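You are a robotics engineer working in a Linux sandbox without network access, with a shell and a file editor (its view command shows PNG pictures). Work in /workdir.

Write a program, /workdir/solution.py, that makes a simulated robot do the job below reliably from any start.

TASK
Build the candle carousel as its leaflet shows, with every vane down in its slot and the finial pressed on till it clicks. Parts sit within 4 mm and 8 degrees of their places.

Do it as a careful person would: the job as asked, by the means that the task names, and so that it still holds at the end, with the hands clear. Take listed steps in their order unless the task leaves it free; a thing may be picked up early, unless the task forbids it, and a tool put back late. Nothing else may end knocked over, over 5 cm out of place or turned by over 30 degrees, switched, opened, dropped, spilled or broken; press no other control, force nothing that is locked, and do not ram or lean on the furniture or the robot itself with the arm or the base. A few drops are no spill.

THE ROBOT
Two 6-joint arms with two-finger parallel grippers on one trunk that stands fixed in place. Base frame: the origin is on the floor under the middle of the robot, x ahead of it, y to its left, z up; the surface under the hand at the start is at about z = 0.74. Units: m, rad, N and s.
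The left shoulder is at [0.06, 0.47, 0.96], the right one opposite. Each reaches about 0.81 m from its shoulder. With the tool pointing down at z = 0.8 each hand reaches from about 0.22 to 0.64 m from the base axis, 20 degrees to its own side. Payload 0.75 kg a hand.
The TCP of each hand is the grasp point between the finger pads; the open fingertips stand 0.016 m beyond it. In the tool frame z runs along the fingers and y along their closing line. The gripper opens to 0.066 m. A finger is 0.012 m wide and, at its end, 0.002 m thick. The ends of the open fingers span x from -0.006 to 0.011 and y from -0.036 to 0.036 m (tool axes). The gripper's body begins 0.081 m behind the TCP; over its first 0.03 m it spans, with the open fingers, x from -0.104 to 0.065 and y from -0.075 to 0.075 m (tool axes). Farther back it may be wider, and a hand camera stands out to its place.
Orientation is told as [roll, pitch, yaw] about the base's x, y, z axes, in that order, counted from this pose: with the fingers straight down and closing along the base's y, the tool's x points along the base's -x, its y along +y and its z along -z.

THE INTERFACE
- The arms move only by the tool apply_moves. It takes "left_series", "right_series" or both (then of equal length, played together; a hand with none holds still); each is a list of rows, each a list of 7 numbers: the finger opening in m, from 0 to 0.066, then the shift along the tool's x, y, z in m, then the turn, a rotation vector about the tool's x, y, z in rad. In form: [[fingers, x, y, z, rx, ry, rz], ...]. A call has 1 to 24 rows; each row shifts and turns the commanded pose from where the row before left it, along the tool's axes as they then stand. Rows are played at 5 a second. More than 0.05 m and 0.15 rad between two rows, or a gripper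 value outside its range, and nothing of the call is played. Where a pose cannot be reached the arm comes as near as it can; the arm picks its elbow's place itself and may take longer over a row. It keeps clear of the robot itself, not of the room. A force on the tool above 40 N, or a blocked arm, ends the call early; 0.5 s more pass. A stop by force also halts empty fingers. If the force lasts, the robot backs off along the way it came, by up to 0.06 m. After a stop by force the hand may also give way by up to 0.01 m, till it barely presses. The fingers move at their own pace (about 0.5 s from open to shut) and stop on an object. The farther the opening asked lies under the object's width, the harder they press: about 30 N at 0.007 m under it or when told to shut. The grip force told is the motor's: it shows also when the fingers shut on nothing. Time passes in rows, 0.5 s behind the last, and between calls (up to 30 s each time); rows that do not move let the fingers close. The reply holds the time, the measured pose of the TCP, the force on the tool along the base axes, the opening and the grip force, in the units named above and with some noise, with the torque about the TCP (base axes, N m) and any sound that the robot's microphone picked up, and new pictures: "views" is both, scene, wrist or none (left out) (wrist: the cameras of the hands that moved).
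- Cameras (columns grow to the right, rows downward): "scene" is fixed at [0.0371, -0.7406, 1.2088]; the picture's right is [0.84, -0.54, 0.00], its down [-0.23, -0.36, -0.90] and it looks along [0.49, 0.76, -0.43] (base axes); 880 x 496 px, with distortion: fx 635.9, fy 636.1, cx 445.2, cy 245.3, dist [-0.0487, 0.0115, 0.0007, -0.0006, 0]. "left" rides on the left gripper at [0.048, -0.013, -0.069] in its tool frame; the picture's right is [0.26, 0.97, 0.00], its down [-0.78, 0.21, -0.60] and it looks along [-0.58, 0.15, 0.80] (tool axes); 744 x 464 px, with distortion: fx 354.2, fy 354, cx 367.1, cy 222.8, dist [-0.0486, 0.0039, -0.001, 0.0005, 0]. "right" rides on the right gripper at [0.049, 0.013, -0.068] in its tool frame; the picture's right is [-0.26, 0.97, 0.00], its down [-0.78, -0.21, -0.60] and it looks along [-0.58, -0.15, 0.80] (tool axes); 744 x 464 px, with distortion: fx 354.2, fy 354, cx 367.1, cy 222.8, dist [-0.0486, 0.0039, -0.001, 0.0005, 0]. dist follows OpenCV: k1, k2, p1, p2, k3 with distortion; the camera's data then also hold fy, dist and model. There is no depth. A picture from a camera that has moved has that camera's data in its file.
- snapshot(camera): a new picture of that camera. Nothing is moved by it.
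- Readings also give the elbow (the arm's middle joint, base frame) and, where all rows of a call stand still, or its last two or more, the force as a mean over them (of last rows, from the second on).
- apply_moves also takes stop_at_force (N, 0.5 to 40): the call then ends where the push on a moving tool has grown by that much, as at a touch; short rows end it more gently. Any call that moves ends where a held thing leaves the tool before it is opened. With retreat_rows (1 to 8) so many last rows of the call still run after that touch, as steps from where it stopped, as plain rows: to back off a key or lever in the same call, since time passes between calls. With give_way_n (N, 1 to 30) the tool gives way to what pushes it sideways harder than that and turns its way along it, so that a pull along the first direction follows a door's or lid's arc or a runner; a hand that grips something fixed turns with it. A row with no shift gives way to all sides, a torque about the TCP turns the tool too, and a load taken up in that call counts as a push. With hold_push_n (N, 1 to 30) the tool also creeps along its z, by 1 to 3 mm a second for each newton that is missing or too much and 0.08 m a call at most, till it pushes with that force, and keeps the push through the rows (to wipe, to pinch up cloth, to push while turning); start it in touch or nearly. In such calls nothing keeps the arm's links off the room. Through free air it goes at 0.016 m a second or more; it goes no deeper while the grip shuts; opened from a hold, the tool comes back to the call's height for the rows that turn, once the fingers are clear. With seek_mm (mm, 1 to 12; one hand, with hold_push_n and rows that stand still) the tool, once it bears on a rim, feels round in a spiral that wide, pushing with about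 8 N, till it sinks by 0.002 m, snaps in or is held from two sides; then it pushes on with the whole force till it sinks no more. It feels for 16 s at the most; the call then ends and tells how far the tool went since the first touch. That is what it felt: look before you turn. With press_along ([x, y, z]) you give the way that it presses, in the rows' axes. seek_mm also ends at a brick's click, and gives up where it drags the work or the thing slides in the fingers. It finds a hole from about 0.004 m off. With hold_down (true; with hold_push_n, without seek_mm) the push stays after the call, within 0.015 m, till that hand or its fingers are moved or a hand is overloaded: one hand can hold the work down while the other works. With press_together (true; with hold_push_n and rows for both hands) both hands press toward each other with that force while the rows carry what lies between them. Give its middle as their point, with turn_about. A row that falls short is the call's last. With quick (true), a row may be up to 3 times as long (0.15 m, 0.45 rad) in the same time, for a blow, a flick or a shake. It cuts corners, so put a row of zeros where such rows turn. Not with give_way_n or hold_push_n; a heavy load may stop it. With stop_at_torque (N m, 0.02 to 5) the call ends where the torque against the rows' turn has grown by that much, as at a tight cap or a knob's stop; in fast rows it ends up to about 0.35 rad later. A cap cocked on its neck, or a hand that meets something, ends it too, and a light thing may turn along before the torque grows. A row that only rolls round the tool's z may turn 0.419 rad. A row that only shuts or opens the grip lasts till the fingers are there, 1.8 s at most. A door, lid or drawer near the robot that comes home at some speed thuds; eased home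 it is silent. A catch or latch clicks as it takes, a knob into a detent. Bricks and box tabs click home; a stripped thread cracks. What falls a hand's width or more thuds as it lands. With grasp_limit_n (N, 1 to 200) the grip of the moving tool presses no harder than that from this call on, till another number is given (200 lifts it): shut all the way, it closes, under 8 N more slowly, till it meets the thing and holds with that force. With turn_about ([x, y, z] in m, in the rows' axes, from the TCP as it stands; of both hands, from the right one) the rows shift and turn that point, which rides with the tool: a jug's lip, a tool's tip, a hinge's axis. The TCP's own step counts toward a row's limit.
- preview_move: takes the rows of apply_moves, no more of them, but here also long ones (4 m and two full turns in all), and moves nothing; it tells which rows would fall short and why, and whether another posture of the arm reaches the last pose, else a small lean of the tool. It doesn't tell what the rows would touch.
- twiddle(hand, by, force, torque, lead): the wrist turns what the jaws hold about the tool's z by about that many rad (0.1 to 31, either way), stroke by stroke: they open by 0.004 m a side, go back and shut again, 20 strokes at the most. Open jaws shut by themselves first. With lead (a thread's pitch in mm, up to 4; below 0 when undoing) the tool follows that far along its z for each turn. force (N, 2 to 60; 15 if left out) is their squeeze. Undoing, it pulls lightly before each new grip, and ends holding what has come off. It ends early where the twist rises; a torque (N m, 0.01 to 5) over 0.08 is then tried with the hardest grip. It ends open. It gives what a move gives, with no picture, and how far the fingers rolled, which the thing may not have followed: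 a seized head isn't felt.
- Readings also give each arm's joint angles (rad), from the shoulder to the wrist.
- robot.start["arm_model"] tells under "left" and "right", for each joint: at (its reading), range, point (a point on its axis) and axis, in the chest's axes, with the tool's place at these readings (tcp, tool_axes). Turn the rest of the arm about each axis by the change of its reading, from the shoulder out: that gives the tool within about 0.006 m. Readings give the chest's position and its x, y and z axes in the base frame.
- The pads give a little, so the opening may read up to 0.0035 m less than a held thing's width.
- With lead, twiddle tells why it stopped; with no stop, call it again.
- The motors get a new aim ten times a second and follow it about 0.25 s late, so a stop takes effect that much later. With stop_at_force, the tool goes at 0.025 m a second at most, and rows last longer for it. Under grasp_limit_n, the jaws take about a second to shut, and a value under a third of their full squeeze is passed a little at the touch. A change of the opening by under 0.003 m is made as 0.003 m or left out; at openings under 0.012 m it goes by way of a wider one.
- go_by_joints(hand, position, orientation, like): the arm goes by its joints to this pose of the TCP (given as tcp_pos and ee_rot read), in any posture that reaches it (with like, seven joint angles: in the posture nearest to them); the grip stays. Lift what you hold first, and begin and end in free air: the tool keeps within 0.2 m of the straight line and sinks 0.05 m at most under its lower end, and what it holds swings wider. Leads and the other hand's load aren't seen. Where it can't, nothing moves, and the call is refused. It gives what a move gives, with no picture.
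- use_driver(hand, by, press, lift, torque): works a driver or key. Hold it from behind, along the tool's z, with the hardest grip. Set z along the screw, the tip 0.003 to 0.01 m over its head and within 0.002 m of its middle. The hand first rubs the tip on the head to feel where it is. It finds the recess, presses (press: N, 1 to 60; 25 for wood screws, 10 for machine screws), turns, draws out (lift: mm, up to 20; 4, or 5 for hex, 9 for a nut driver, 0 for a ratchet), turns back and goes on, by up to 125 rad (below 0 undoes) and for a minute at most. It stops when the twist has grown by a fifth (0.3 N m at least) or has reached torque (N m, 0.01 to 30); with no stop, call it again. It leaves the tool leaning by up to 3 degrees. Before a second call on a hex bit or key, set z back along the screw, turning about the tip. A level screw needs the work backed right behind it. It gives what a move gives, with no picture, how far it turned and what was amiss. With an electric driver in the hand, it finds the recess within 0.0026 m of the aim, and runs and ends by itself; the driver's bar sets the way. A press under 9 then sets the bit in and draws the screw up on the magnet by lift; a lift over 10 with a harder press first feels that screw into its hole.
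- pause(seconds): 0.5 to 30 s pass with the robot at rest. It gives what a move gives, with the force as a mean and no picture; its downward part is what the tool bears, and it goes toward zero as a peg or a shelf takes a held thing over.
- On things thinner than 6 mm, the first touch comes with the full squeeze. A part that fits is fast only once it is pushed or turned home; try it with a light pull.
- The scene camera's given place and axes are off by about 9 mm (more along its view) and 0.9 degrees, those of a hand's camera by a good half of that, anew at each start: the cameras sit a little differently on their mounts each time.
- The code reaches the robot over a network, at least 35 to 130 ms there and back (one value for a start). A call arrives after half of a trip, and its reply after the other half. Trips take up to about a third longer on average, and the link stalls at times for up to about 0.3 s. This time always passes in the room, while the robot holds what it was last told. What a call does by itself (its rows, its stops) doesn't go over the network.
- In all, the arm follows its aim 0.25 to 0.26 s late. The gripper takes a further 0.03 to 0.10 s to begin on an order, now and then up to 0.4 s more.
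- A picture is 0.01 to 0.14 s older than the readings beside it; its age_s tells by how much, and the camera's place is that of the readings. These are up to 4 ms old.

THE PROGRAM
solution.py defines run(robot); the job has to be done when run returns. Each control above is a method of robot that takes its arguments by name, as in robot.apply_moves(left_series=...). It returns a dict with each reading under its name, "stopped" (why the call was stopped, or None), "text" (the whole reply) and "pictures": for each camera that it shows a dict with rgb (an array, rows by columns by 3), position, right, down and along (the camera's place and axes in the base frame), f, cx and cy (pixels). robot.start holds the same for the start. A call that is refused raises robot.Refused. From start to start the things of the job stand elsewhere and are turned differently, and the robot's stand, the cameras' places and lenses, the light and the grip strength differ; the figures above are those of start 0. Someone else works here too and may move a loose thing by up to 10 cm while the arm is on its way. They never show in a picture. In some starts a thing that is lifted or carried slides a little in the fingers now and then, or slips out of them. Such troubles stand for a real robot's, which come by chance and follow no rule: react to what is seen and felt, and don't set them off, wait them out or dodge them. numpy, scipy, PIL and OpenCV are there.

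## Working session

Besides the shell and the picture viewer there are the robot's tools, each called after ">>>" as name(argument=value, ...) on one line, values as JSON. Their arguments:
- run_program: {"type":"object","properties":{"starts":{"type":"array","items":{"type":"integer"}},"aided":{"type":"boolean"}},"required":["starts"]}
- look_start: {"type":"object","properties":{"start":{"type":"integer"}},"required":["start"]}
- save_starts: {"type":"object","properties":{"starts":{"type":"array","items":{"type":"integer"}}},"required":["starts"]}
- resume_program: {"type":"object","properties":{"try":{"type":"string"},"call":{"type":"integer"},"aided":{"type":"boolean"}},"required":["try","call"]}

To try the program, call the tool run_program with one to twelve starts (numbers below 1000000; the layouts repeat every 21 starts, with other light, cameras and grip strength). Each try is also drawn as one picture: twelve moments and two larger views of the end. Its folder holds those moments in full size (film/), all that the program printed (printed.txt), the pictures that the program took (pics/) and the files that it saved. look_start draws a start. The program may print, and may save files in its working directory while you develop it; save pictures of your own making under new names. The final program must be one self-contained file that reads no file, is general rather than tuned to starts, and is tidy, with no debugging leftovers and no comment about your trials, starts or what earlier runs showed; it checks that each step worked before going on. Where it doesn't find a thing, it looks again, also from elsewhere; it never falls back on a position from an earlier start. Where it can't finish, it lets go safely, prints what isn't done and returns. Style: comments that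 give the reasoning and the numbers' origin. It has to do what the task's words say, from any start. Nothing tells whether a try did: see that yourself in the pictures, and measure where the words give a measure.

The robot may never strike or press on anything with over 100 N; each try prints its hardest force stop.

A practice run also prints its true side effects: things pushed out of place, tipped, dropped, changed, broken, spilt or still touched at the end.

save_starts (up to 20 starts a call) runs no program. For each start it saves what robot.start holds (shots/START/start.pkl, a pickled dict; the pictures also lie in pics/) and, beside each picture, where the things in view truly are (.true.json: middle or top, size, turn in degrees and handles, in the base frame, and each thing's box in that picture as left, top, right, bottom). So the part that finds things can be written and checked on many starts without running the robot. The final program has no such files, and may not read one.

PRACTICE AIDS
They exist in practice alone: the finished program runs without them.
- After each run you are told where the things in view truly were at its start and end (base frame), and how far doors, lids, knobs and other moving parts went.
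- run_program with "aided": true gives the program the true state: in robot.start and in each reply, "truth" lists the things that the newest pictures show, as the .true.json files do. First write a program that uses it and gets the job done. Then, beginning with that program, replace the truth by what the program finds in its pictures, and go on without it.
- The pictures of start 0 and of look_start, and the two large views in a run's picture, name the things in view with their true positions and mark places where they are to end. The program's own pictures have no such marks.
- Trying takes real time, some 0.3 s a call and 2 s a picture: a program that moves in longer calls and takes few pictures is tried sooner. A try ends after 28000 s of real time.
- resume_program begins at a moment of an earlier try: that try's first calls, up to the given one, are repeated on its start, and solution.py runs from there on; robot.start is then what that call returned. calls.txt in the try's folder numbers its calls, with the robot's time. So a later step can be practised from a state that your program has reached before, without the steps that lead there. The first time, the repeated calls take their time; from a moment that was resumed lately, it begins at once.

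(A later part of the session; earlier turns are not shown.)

```bash
cd /workdir && wc -l src/*.py && ls runs | tail -5
```

```text
   190 src/10_geom.py
    45 src/15_colour.py
   190 src/20_calib.py
   195 src/30_shape.py
    73 src/35_parts.py
   172 src/50_fit.py
   228 src/55_find.py
    20 src/56_kinds.py
    71 src/57_around.py
   247 src/60_rig.py
   144 src/70_room.py
   105 src/75_grips.py
   161 src/80_plan.py
   252 src/85_watch.py
   157 src/87_hands.py
   342 src/90_job.py
  2592 total
024_start16
024_start17
024_start18
024_start19
024_start20
```

```bash
cd /workdir && cat src/90_job.py
```

```text
# ---------------------------------------------------------------------------------------------
# The job
# ---------------------------------------------------------------------------------------------

class Step:
    """A step of the leaflet: parts of one kind go onto seats (poses in their support's frame).
    On their way down they meet the support at the heights `entries` above the seat; a turn
    puts them off there as much as a shift of `lever` times its angle."""

    def __init__(self, name, support, seats, entries, lever=.01):
        self.kind, self.support, self.lever = KINDS[name], support, lever
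        self.seats, self.entries = np.array(seats, float).reshape(-1, 4, 4), np.array(entries) * MM
        self.seats[:, :3, 3] *= MM
        # Before it clicks, the finial stands 2 mm above its seat.
        self.clicks, self.within = name == 'finial', (1 if name == 'finial' else 2.2) * MM

    def nearest(self, seats, T):
        """The seat, turned as the part's symmetry allows, that is nearest to a pose in the support's frame."""
        options = (seats[:, None] @ self.kind.turns).reshape(-1, 4, 4)
        return options[norm(between(options, T) * (30, 30, 30, 1, 1, 1)).argmin()]


STEPS = [Step('platter', 'base', shift([0, 0, 19]), [23]),
         Step('tree', 'platter', shift(TREE_PLACES), [10.2]),
         Step('post', 'base', shift(POST_PLACES), [16]),
         Step('beam', 'base', shift([0, 0, 141]), [43, 15], .06),
         Step('taper', 'base', shift(CUP_PLACES), [12]),
         Step('hub', 'platter', shift([0, 0, 147]) @ turn(2, 30 * DEG), [18]),
         Step('vane', 'hub', SLOT_PLACES[0::2], [13.1], .015),
         Step('vane', 'hub', SLOT_PLACES[1::2], [13.1], .015),
         Step('finial', 'hub', shift([0, 0, 22]), [8])]


class Mounting:
    """Puts a held part onto a seat, by what both hand cameras show of it and of its support."""

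    def __init__(self, job, step, seat, part):
        self.job, self.rig, self.step, self.seat, self.part, self.hand = job, job.rig, step, seat, part, part.hand
        self.support, self.cameras = job.support(step), [part.hand]

    @property
    def point(self):
        return self.part.T[:3, 3]

    def tool_at(self, height):
        return shift(height * EZ) @ upright(self.support.T @ self.seat) @ inv(self.part.T)

    def off(self):
        return between(self.support.T @ self.seat, self.rig.tool(self.hand) @ self.part.T)

    def look(self, slide=1.5 * MM, swivel=.05, wide=False):
        job, support, views, known = self.job, self.support, self.rig.look(*self.cameras), self.support.T
        others = {support: support_spread(support)}
        job.track(views, self.part, slide, swivel, others=others, wide=wide)
        if not support.kind.fixed and (wide or support.match < .6):
            job.relocate(support, views, self.hand)
            job.track(views, self.part, slide, swivel, others=others)
        if support.match < .45:
            job.place(support, known)
            raise Trouble('the %s is not to be seen clearly' % support.kind.name)
        return self.off()

    def approach(self):
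        """Hold the part over its seat, and bring the other hand's camera to look from the side."""
        job, hand, other, T = self.job, self.hand, OTHER[self.hand], self.tool_at(0)
        job.go_home(other)
        job.go(hand, inverse(hand, self.tool_at(self.step.entries[0] + HOVER)))
        coming = [part[:2] for back in (0, BACK_OFF)
                  for part in arm_parts(hand, inverse(hand, T @ shift(-back * EZ)), job.grip_of(self.part).opening[0])]
        mouth = np.vstack([circle(12, self.step.entries[0] / MM + h, n=8) for h in (0, 10)]) * MM
        eye = (self.rig.tool(hand) @ self.rig.calibration.eyes[hand])[:3, 3]
        for distance in (.15, .15, .2, .26):
            q = job.vantage(other, apply(self.support.T @ self.seat, mouth), distance, [eye], coming)
            if q is not None and job.go(other, q, insist=False):
                self.cameras.append(other)
                break
        self.look(2 * MM, .1, wide=True)
        if norm(between(T, self.tool_at(0)) * (1, 1, 1, .04, .04, .01)) > 6 * MM:
            # It has slid on the way; the hand may have to stand quite otherwise now.
            route = job.route(self.step, self.seat[None], self.part)
            grips, (T,) = route.mounting(hand, job.grip_of(self.part))
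            if grips.cost[0] >= NEVER or norm(between(T, self.tool_at(0))[3:]) > .05:
                raise Trouble('the %s has slid in the fingers' % self.part.kind.name)

    def line_up(self, entry):
        """Hold the part 5 mm above an entry, on the shoulder's arc through it; False if it stays off."""
        rig, hand = self.rig, self.hand
        for _ in range(3):
            arc = rig.arc(hand, self.point)
            goal = shift(5 * MM * arc / arc[2]) @ self.tool_at(entry - .5 * MM)
            if norm(between(rig.tool(hand), goal)[:3]) > 7 * MM:
                rig.straight(hand, shift(2 * MM * EZ) @ goal, 4 * MM)
            if rig.settle(hand, goal, self.point, .5 * MM, 8, .25, self.step.lever) > 2 * MM:
                return False
            before = self.off()
            if norm((self.look(.7 * MM, .02) - before)[:2]) < .4 * MM:
                break
        return True

    def enter(self, entry):
        """Line the part up and let it down into an entry, till that works."""
        rig, hand = self.rig, self.hand
        for _ in range(3 * len(self.cameras)):
            if self.line_up(entry):
                rig.sink(hand, self.point, self.off()[2] - entry + 6 * MM, learn=False)
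            off = self.look()
            if off[2] < entry - 2.5 * MM and norm(off[:2]) < 3 * MM:
                return
            rig.sink(hand, self.point, min(off[2] - entry - 5 * MM, -3 * MM), learn=False)
        raise Trouble('the %s does not go on' % self.part.kind.name)

    def lower(self):
        """Take the part down to its seat, and press lightly if it stays above it."""
        self.rig.straight(self.hand, self.tool_at(-1.5 * MM), 2.5 * MM, learn=False)
        for extra in (4, 9, 16, 0):
            gap = self.look()[2]
            if gap < 1.2 * MM or not extra:
                break
            self.rig.sink(self.hand, self.point, gap + extra * MM, learn=False)
        if gap > 3 * MM:
            raise Trouble('the %s does not go down' % self.part.kind.name)

    def press_home(self, snaps):
        """Press the part on, a little harder each time, till it is heard to snap. The shaft would give
        way to any side, so the hand keeps over the place where it stood before."""
        rig, hand, seat = self.rig, self.hand, upright(self.support.T @ self.seat)
        for force in (2, 5, 8, 12, 16, 21, 26, 31):
            off = self.off()
            if rig.snaps > snaps or norm(off[:2]) > 2.5 * MM or off[2] > self.step.entries[0] or norm(off[3:5]) > .2:
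                break
            rig.press(hand, shift(off[2] * EZ) @ seat @ inv(self.part.T), self.point, force)
            self.look()
        rig.press(hand, rig.tool(hand), self.point, 0)
        if rig.snaps == snaps and self.off()[2] > self.step.within:
            raise Trouble('the %s does not click' % self.part.kind.name)

    def run(self):
        job, rig, hand, part, support = self.job, self.rig, self.hand, self.part, self.support
        self.approach()
        untouched, snaps = support.T, rig.snaps
        try:
            for entry in self.step.entries:
                self.enter(entry)
            self.press_home(snaps) if self.step.clicks else self.lower()
        except Trouble:
            # What has snapped on is let go where it is; a pull would lift the hub with it.
            if rig.snaps == snaps:
                if job.holds(hand):
                    rise = self.step.entries[0] + HOVER - self.off()[2]
                    rig.straight(hand, shift(rise * EZ) @ rig.tool(hand), 3 * MM, learn=False)
                raise
        finally:
            # The tower rights itself once nothing pushes it; only its spin stays.
            job.place(support, pose(swing(support.T[:3, 2], untouched[:3, 2]) @ support.T[:3, :3], untouched[:3, 3]))
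        opening = job.grip_of(part).opening[0]
        part.T, part.hand = support.T @ self.seat, None
        job.let_go(hand, opening)
        if not job.confirm(self.step, part, rig.look(*self.cameras), hand):
            job.forget(part)
            raise Trouble('the %s does not sit in its place' % part.kind.name)


class Job(Hands):
    """Works through the leaflet."""

    MOST_TROUBLES = 30

    def __init__(self, robot):
        super().__init__(robot)
        self.shunned, self.trying, self.rest, self.setbacks = [], None, np.eye(4), 0

    def support(self, step):
        return self.all_of(step.support)[0]

    def route(self, step, seats, part, wary=True):
        return Route(self.arms, step.kind, self.solids(part, wary=wary), self.support(step).T @ seats,
                     step.entries[0], self.shunned, self.mat[0][0, 3] - self.mat[1] - .02)

    def free_seats(self, step):
        taken = [body.T[:3, 3] for body in self.all_of(step.kind.name) if body in self.mounted]
        return step.seats[[all(norm(T[:3, 3] - p) > 8 * MM for p in taken) for T in self.support(step).T @ step.seats]]

    def due(self):
        return next((step for step in STEPS if len(self.free_seats(step))), None)

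    def seat_order(self, step):
        """The free seats; first those that would lose most by waiting until the others are taken."""
        seats, support, now, losses = self.free_seats(step), self.support(step), self.solids(), []
        for k, seat in enumerate(support.T @ seats if len(seats) > 1 else ()):
            later = Solids(now.placed + [(step.kind.shape, T) for T in support.T @ np.delete(seats, k, 0)])
            a, b = (sum(min(holding(solids, arm, step.kind, GRIPS[step.kind.name], seat, step.entries[0] + HOVER)[0].cost.min(), 5)
                        for arm in self.arms.values()) for solids in (now, later))
            losses.append(b - a + seat[0, 3])
        return seats[np.argsort(losses or [0])[::-1], None]

    def choose(self, step, seats):
        """The loose part that is easiest to take to a seat, with its hand, grip and tool pose; or None."""
        plans = []
        for skewed, wary in ((False, True), (True, True), (True, False)):
            for part in self.loose(step.kind.name):
                route = self.route(step, seats, part, wary)
                cost, hand, chain, _ = route.plan({hand: route.picks(hand, part, skewed) for hand in HANDS})
                plans.append((cost + 2 * (not wary), part, hand, chain, route))
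                if cost < 1.5:
                    break
            if min(plan[0] for plan in plans) < 7:
                break
        cost, part, hand, chain, route = min(plans, key=lambda plan: plan[0])
        if cost < NEVER:
            return part, hand, chain[0], route.holding(hand, chain[0], part.T, LIFT)[1][0]

    def confirm(self, step, part, views, hand):
        """Count a part as mounted if the views show it on a free seat, well within the task's limits."""
        support, seats = self.support(step), self.free_seats(step)
        T = inv(support.T) @ part.T
        self.measure(views, {support: support_spread(support)}, hand, 10)
        if not support.kind.fixed and support.match < .75:
            self.relocate(support, views, hand)
        part.T = support.T @ T
        for spread in (2.5 * MM, 1.5 * MM):
            self.measure(views, {part: part.kind.spread(spread), support: support_spread(support)}, hand, 10)
        T = inv(support.T) @ part.T
        off = between(step.nearest(seats, T), T)
        if part.match > .55 and norm(off[:2]) < 3 * MM and off[2] < step.within and norm(off[3:5]) < 6 * DEG:
            self.mounted[part] = support
        return part in self.mounted

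    def find_again(self, step):
        """Look for what was lost or never found; what was lost over its seat may well sit in it."""
        views, count = [], len(self.things) + max(len(self.lost), 1)
        for T in self.support(step).T @ self.free_seats(step):
            if step.kind.name in self.missing() and any(
                    norm(body.middle - apply(T, step.kind.shape.middle)) < .05 for body in self.lost):
                self.look_round(apply(T, step.kind.marks), views)
                part = refine(views, step.kind, [T], self.things)
                if part.match > .66:
                    self.things.append(part)
                    self.confirm(step, part, views, views[-1].hand)
        self.search(views, count)
        if len(self.free_seats(step)) and not self.loose(step.kind.name):
            raise Trouble('no %s is to be found' % step.kind.name)

    def bring(self, step):
        """Take one part to one of the step's free seats, or as far as it can be taken for now."""
        part, order = self.load('left') or self.load('right'), self.seat_order(step)
        if part and (part.kind is not step.kind or self.setbacks > 3):
            # A part that keeps giving trouble in the hand gets a fresh start from the mat.
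            self.setbacks = 0
            return self.put_down(part)
        if not part:
            self.setbacks = 0
            if self.lost or not self.loose(step.kind.name):
                return self.find_again(step)
            k, choice = next(((k, choice) for k, seats in enumerate(order) if (choice := self.choose(step, seats))), (0, None))
            if not choice:
                self.look_closer(self.loose(step.kind.name))
                raise Trouble('no %s can be taken to its place' % step.kind.name)
            part, self.trying, order = choice[0], choice[3], order[k:]
            if not self.pick(*choice):
                self.trying = None
                raise Trouble('the %s has shifted' % step.kind.name)
        for seats in order:
            for _ in range(4):
                route, held = self.route(step, seats, part), self.grip_of(part)
                cost, hand, chain, T = route.plan({part.hand: held})
                if cost >= NEVER:
                    break
                if len(chain) == 1:
                    self.trying = route.mounting(hand, held)[1][0]
                    seat = step.nearest(seats, inv(self.support(step).T) @ self.trying @ part.T)
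                    return Mounting(self, step, seat, part).run()
                self.hand_over(part, T, *chain[:2])
        self.put_down(part)
        raise Trouble('the %s could not be taken to its place in that grip' % step.kind.name)

    def recover(self, trouble):
        """Take note of what went wrong, so that the next try is another one."""
        print('Trying again, since %s.' % trouble)
        if self.trying is not None:
            self.shunned.append(self.trying)
        for hand in HANDS:
            if self.load(hand) and not self.holds(hand):
                self.forget(self.load(hand))
        part = self.load('left') or self.load('right')
        self.setbacks = self.setbacks + 1 + (part.match < .45) if part else 0

    def inspect(self):
        """Look at the finished carousel from several sides; what isn't seen in its place is looked for anew."""
        parts, views = [body for body in self.mounted if body.kind.name in ('tree', 'taper', 'vane', 'finial')], []
        self.look_round(np.array([body.middle for body in parts]), views, 3)
        for name in ('platter', 'hub'):
            support, = self.all_of(name)
            near = best_views(views, apply(support.T, support.kind.marks), 4)
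            if near:
                self.measure(near, {support: 2 * support_spread(support)}, near[0].hand, 12)
                self.relocate(support, near, near[0].hand)
        for part in parts:
            others = [body for body in self.things if body is not part]
            seen, near = Body(part.shape, part.T), best_views(views, apply(part.T, part.kind.marks), 4, others)
            if near:
                fit(near, {seen: part.kind.spread(2 * MM)}, others, 8)
            if seen.points > 100 and seen.match < .4:
                self.forget(part)

    def build(self):
        """Do what is due till all is done and has been inspected."""
        troubles, inspected = 0, False
        while (step := self.due()) or not inspected:
            self.trying = None
            try:
                if step:
                    self.bring(step)
                else:
                    inspected = True
                    self.inspect()
            except Trouble as trouble:
                troubles += 1
                if troubles > self.MOST_TROUBLES:
                    raise
                self.recover(trouble)

    def finish(self):
        """Put down what is still held, take the hands away and tell what is left to do."""
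        for hand in HANDS:
            with suppress(Trouble):
                if self.load(hand) and self.holds(hand):
                    self.put_down(self.load(hand))
            with suppress(Trouble):
                self.go_home(hand)
        done = [body.kind.name for body in self.mounted]
        left = [name for name in dict.fromkeys(step.kind.name for step in STEPS) if done.count(name) < KINDS[name].count]
        print('Not done: %s.' % ', '.join(left) if left else 'The carousel is built.')


def run(robot):
    job = Job(robot)
    try:
        job.survey()
        job.build()
    except Trouble as trouble:
        print('Giving up, since %s.' % trouble)
    job.finish()
```

```bash
cd /workdir && cat src/87_hands.py src/75_grips.py
```

```text
# ---------------------------------------------------------------------------------------------
# Taking, passing and putting down parts
# ---------------------------------------------------------------------------------------------

def in_hand(body, slide, swivel):
    """How far a held part may be off: the pads centre and align it, but it may slide and swivel."""
    return carried_over(np.array([slide, .6 * MM, slide, .06, swivel, .04]), inv(body.T) @ shift(PADS))


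# Slides (m) and swivels (rad) between the pads that are too large for one fit to follow.
SLIDES = shift(PADS) @ twist([np.eye(6)[k] * size * sign for k, size in ((0, .005), (2, .005), (4, .16))
                              for sign in (1, -1, 2, -2)]) @ shift(-PADS)


class Hands(Watch):
    """What the hands do with a part, each time with a check that it worked."""

    def holds(self, hand):
        return self.arms[hand].stance.opening > .4 * MM

    def grip_of(self, part):
        # The pads give by about 1.2 mm.
        return Grips.of(inv(part.T), self.arms[part.hand].stance.opening + 1.2 * MM)

    def grasp(self, hand, part, grip, goal):
        """Line the open fingers up before a part, slide them over it and shut them."""
        rig, before = self.rig, goal @ shift(-BACK_OFF * EZ)
        if norm(between(rig.tool(hand), before)[:2]) > 2 * MM:
            rig.settle(hand, before, PADS, 1.5 * MM, 3)
        rig.straight(hand, goal, 4 * MM)
        there = rig.settle(hand, goal, PADS, .8 * MM, 5) < 3 * MM
        reached = rig.tool(hand)
        # The pads give by up to 3.5 mm; a wider reading means that they sit on something else.
        if not (there and -3.5 * MM < rig.fingers(hand, 0) - grip.width[0] < 1.7 * MM and self.holds(hand)):
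            self.let_go(hand, max(grip.opening[0], self.arms[hand].stance.opening + 6 * MM * there))
            raise Trouble('the fingers did not get the %s' % part.kind.name)
        return reached

    def let_go(self, hand, opening):
        self.rig.fingers(hand, opening)
        self.rig.straight(hand, self.rig.tool(hand) @ shift(-BACK_OFF * EZ), 5 * MM, learn=False)

    def track(self, views, part, slide, swivel, hand=None, others=None, wide=False):
        """Measure how a part lies in its hand, along with other bodies; gives the fitted poses."""
        hand, before, expected = hand or part.hand, part.match, Body(part.shape, part.T)

        def measured(reach=10):
            return self.measure(views, {part: in_hand(part, slide, swivel), **(others or {})}, hand, reach)

        if not self.holds(part.hand):
            raise Trouble('the %s has slipped out' % part.kind.name)
        poses = measured()
        for attempt in range(5 * (wide or part.match < .85 * before)):
            if attempt and part.match > .82:
                break
            # First come slides from the best pose so far, then random poses round the expected one.
            moves = DICE.multivariate_normal(np.zeros(6), in_hand(expected, 3 * MM, .1), 10)
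            trials = [Body(part.shape, T, part.hand) for T in (expected.T @ twist(moves) if attempt % 2 else SLIDES @ part.T)]
            for trial in trials:
                fit(views, {trial: in_hand(trial, 2 * MM, .08)}, [body for body in self.things if body is not part],
                    16 if attempt else 6, self.arms[hand].stance)
            best = max(trials, key=lambda trial: trial.evidence)
            # A few points more or less prove nothing; one camera alone often sees only a few.
            if best.evidence > part.evidence + 10:
                part.T = best.T
                poses = measured(16 if attempt else 10)
        if part.match < .45:
            raise Trouble('the %s does not lie in the hand as expected' % part.kind.name)
        return poses

    def pick(self, part, hand, grip, T):
        """Take a loose part in a grip, with the tool at about T; False if it lies too far from there."""
        rig, arm, planned = self.rig, self.arms[hand], part.T
        self.go_home(OTHER[hand])
        rig.fingers(hand, grip.opening[0])
        # It looks from some way off first, in case the part has been moved, and again from near.
        stops = inverse(hand, shift(np.outer((.05, .025, 0), EZ)) @ T @ shift(-np.outer((2, 1.6, 1), BACK_OFF * EZ)))
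        fit_for_use = ((awkwardness(arm, stops) < NEVER) & (abs(stops - stops[2]).max(1) < 1)
                       & (self.solids().least_gap(arm_parts(hand, stops, grip.opening[0])) > 12 * MM))
        views = []
        for q in [*stops[:2][fit_for_use[:2]][:1], stops[2]]:
            self.go(hand, q)
            views += rig.look(hand)
            spread = part.kind.spread(2.5 * MM)
            spread[3:5] = np.minimum(spread[3:5], .02 if part.T[2, 2] > .9999 else 1)
            self.measure(views, {part: spread}, hand, 12)
            self.measure(views[-1:], {part: spread / 8}, hand, 4)
            if part.points > 30 and part.match < .55:
                self.forget(part)
                raise Trouble('the %s is not where it was' % part.kind.name)
        goal = part.T @ inv(planned) @ T
        if norm(between(T, goal) * (1, 1, 1, .03, .03, .03)) > 8 * MM:
            return False
        try:
            reached = self.grasp(hand, part, grip, goal)
        except Trouble:
            self.forget(part)
            raise
        part.T, part.hand, self.rest = inv(grip.G[0]) @ grip.open_at[0] @ inv(reached) @ part.T, hand, part.T
        rig.straight(hand, shift(LIFT * EZ) @ rig.tool(hand), 5 * MM, learn=False)
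        self.track(rig.look(hand), part, 2 * MM, .12, wide=True)
        return True

    def check_grips(self, part, taken):
        if pair_costs(self.grip_of(part), taken)[0] >= NEVER:
            raise Trouble('the %s has slid in the fingers' % part.kind.name)

    def hand_over(self, part, T, held, taken):
        """Pass a part from the grip `held`, with that hand's tool at T, into the grip `taken`."""
        rig, giver, taker = self.rig, part.hand, OTHER[part.hand]
        self.go_home(taker)
        self.go(giver, inverse(giver, T))
        # The two cameras will see the part along the fingers; a look from the side tells its depth.
        there, wider, views = rig.tool(giver) @ part.T, taken.widened(6 * MM), []
        eyes = [(T @ rig.calibration.eyes[hand])[:3, 3] for hand, T in ((giver, rig.tool(giver)), (taker, there @ taken.G[0]))]
        rig.fingers(taker, OPEN)
        q = self.vantage(taker, apply(there, part.kind.marks), .15, eyes)
        if q is not None and self.go(taker, q, insist=False):
            views = rig.look(taker)
            self.track(views + rig.look(giver), part, 1.5 * MM, .06, taker, wide=True)
            self.check_grips(part, taken)
        taken = wider if pair_costs(held, wider)[0] < pair_costs(held, taken)[0] + .5 else taken
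        rig.fingers(taker, taken.opening[0])
        self.go(taker, inverse(taker, rig.tool(giver) @ part.T @ taken.G[0] @ shift(-BACK_OFF * EZ)))
        for view in views:
            view.stances = view.stances | {giver: self.arms[giver].stance}
        poses = self.track(views + rig.look(*HANDS), part, 1 * MM, .04, taker, wide=True)
        self.check_grips(part, taken)
        there = poses[self.arms[giver].stance] @ part.T
        part.T, part.hand = inv(self.grasp(taker, part, taken, there @ taken.G[0])) @ there, taker
        self.let_go(giver, held.opening[0])
        self.track(rig.look(*HANDS), part, 2 * MM, .12, wide=True)

    def put_down(self, part):
        """Set a held part down on a free place of the mat: upright, as it lay, or else anyhow."""
        rig, hand, held, (mat, deep, wide), n = self.rig, part.hand, self.grip_of(part), self.mat, 150
        self.go_home(OTHER[hand])
        others = Solids((body.shape, body.T) for body in self.things if not body.hand)
        pointing_down = tool_turn(0, DICE.uniform(.2, 1, n), DICE.uniform(-np.pi, np.pi, n)) @ part.T
        for turned_so in (np.eye(4), self.rest, pointing_down):
            T = pose(turn(2, DICE.uniform(-np.pi, np.pi, n)) @ turned_so, np.zeros(3))
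            T = T @ shift(-part.shape.middle)
            T[:, :3, 3] += apply(mat, DICE.uniform(-1, 1, (n, 3)) * (deep - .06, wide - .06, 0))
            T[:, 2, 3] += mat[2, 3] - apply(T, part.shape.corners)[..., 2].min(1)
            T = T[(others.gap(part.shape, T, .04) >= .04)
                  & (self.solids(part).gap(part.shape, shift(.012 * EZ) @ T) > 8 * MM)][:40]
            if len(T):
                grips, (T,) = holding(self.solids(part), self.arms[hand], part.kind, held, T, LIFT)
                if grips.cost[0] < NEVER:
                    break
        else:
            raise Trouble('there is no place to put the %s down' % part.kind.name)
        self.go(hand, inverse(hand, shift(LIFT * EZ) @ T))
        rig.straight(hand, shift(-2 * MM * EZ) @ T, 3 * MM, learn=False)
        part.T, part.hand = rig.tool(hand) @ part.T, None
        self.forget(part)
        self.let_go(hand, held.opening[0])
# ---------------------------------------------------------------------------------------------
# Ways to hold the parts
# ---------------------------------------------------------------------------------------------

BACK_OFF = 25 * MM    # how far the open fingers come and go along their own length
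PADS = np.array([3, 0, 10]) * MM   # where the pads meet a part, in the tool frame


def resemblance(A, B):
    """1 for equal tool poses, falling to 0 at about 23 mm or 35 degrees between them."""
    return np.maximum(1 - norm(norm((A - B)[..., :3, :] * (1, 0, 1, 30))) / .7, 0)


class Grips:
    """Poses of the tool in a part's frame: `G` as it holds the part and `open_at` before the fingers
    shut. Each has the width between the pads, the opening with which they come, and a cost."""

    def __init__(self, G, open_at, width, opening, cost):
        self.G, self.open_at, self.width, self.opening, self.cost = G, open_at, width, opening, cost

    @classmethod
    def of(cls, G, width, cost=0.):
        G = np.reshape(G, (-1, 4, 4))
        width, cost = (np.broadcast_to(a, len(G)) for a in (width, cost))
        # Openings under 12 mm are not set directly; 4 mm a side are well beyond the arm's scatter.
        return cls(G, G, width, np.clip(width + 8 * MM, 13 * MM, OPEN), cost)

    @classmethod
    def joined(cls, sets):
        return cls(*map(np.concatenate, zip(*[vars(grips).values() for grips in sets])))

    def __len__(self):
        return len(self.G)

    def __getitem__(self, index):
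        return Grips(*[a[np.atleast_1d(index)] for a in vars(self).values()])

    def turned(self, turns):
        """Each grip after each of the turns of the part."""
        return Grips(*[(turns @ a[:, None]).reshape(-1, 4, 4) if a.ndim > 1 else a.repeat(len(turns))
                       for a in vars(self).values()])

    def widened(self, by):
        return Grips(self.G, self.open_at, self.width, np.minimum(self.opening + by, OPEN), self.cost)

    def priced(self, cost):
        return Grips(self.G, self.open_at, self.width, self.opening, np.minimum(cost, NEVER))

    def best(self, count):
        """The cheapest ones, but not many that are alike."""
        chosen, costs = [], self.cost.copy()
        while len(chosen) < count and costs.min(initial=NEVER) < NEVER:
            chosen.append(costs.argmin())
            costs = np.maximum(costs, self.cost + 3 * resemblance(self.G, self.G[chosen[-1]]))
            costs[chosen] = NEVER
        return self[np.array(chosen, int)]

    def room(self, shape):
        """How near the part comes to the open fingers on their way in."""
        part = Solids([(shape, np.eye(4))])
        return np.min([part.least_gap(gripper_parts(self.open_at @ shift(-back * BACK_OFF * EZ), self.opening))
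                       for back in (0, .5, 1)], 0)

    def skewed(self, shape, count):
        """Grips that come up to 35 degrees askew; a light part swings into line as the pads shut."""
        grips = self[DICE.integers(len(self), size=count)]
        skews = unit(DICE.normal(size=(count, 3)) * (1, 0, 1)) * DICE.uniform(8, 35, (count, 1)) * DEG
        grips.open_at = grips.G @ shift(PADS) @ pose(rotation(skews), np.zeros(3)) @ shift(-PADS)
        grips.opening = np.minimum(grips.opening + .03 * norm(skews), OPEN)
        grips.cost = grips.cost + .5 + 8 * norm(skews) ** 2
        return grips[grips.room(shape) > 2 * MM]


def pinches(point, width, cost, T=np.eye(4), sides=(0,), depths=(9,), step=7.5):
    """Grips that close on a point (mm) along the y axis of T, coming from all round that axis;
    `depths` are the point's z in the tool frame, where the fingers end at 16."""
    roll, side, depth = grid(np.arange(0, 360, step) * DEG, np.array(sides) * DEG, depths)
    G = shift(np.array(point) * MM) @ T @ turn(1, roll) @ turn(2, side) @ shift(-np.outer(depth, MM * EZ) - PADS * EX)
    return Grips.of(G, width * MM, cost + .15 * (depth - 9))


def grips_on(shape, *spots):
    """Those of the pinches in which nothing but the pads comes near the part, even if they go 2 mm too deep."""
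    grips, part = Grips.joined(spots), Solids([(shape, np.eye(4))])
    touch = np.minimum(*[part.least_gap(gripper_parts(grips.G @ shift(deeper * EZ), grips.width)) for deeper in (0, 2 * MM)])
    return grips[(grips.room(shape) > .9 * MM) & (touch > -.4 * MM)]


BOTH = (0, 180)
ON_BLADE = pose(BLADE @ turn(0, 90 * DEG), np.zeros(3))
GRIPS = {
    'platter': grips_on(PLATTER, *[pinches((0, 0, z), 6, cost, turn(2, a * DEG), step=15)
                                   for z, cost in ((100, 0), (70, .2), (140, .6)) for a in range(0, 120, 15)]),
    'tree': grips_on(TREE, pinches((0, 0, 16.5), 26, 0, depths=(9, 12)), pinches((0, 0, 4.5), 16.8, 1, depths=(11.5,)),
                     pinches((0, 0, 28.5), 20.8, 2.5, depths=(11,)), pinches((0, 0, 40.5), 14.8, 3, depths=(11,))),
    'post': grips_on(POST, pinches((0, 0, 88), 15, .1), pinches((0, 0, 60), 15, 0), pinches((0, 0, 10), 24, 1)),
    'beam': grips_on(BEAM, *[pinches((0, y, 5), 22, y / 40, turn(2, 90 * DEG), BOTH, (11, 13)) for y in (0, 25, 50)]),
    'taper': grips_on(TAPER, *[pinches((0, 0, z), 12.8, cost, depths=(9, 12)) for z, cost in ((54, 0), (32, .1), (10, 1))]),
    'hub': grips_on(HUB, pinches((0, 0, 12), 54, 0, turn(2, 90 * DEG), BOTH)),
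    'vane': grips_on(VANE, *[pinches((x, 0, 10.5), 6.2, cost, sides=BOTH, depths=(9.5, 12)) for x, cost in ((2.5, 0), (5, .5))],
                     pinches((0, 0, -6.5), 4.1, 1.5, sides=BOTH, depths=(11,), step=15),
                     pinches((8.5, 0, 8.85), 17.7, 1.5, turn(0, 90 * DEG), BOTH, (13,), 15),
                     *[pinches((x, 0, 11.9), 2.2, x / 60, ON_BLADE, BOTH, (11,)) for x in (32, 50, 68)]),
    'finial': grips_on(FINIAL, pinches((0, 0, 30), 18.2, 0, depths=(10, 12.5)), pinches((0, 0, 5), 14.2, .5, depths=(12,))),
}
```

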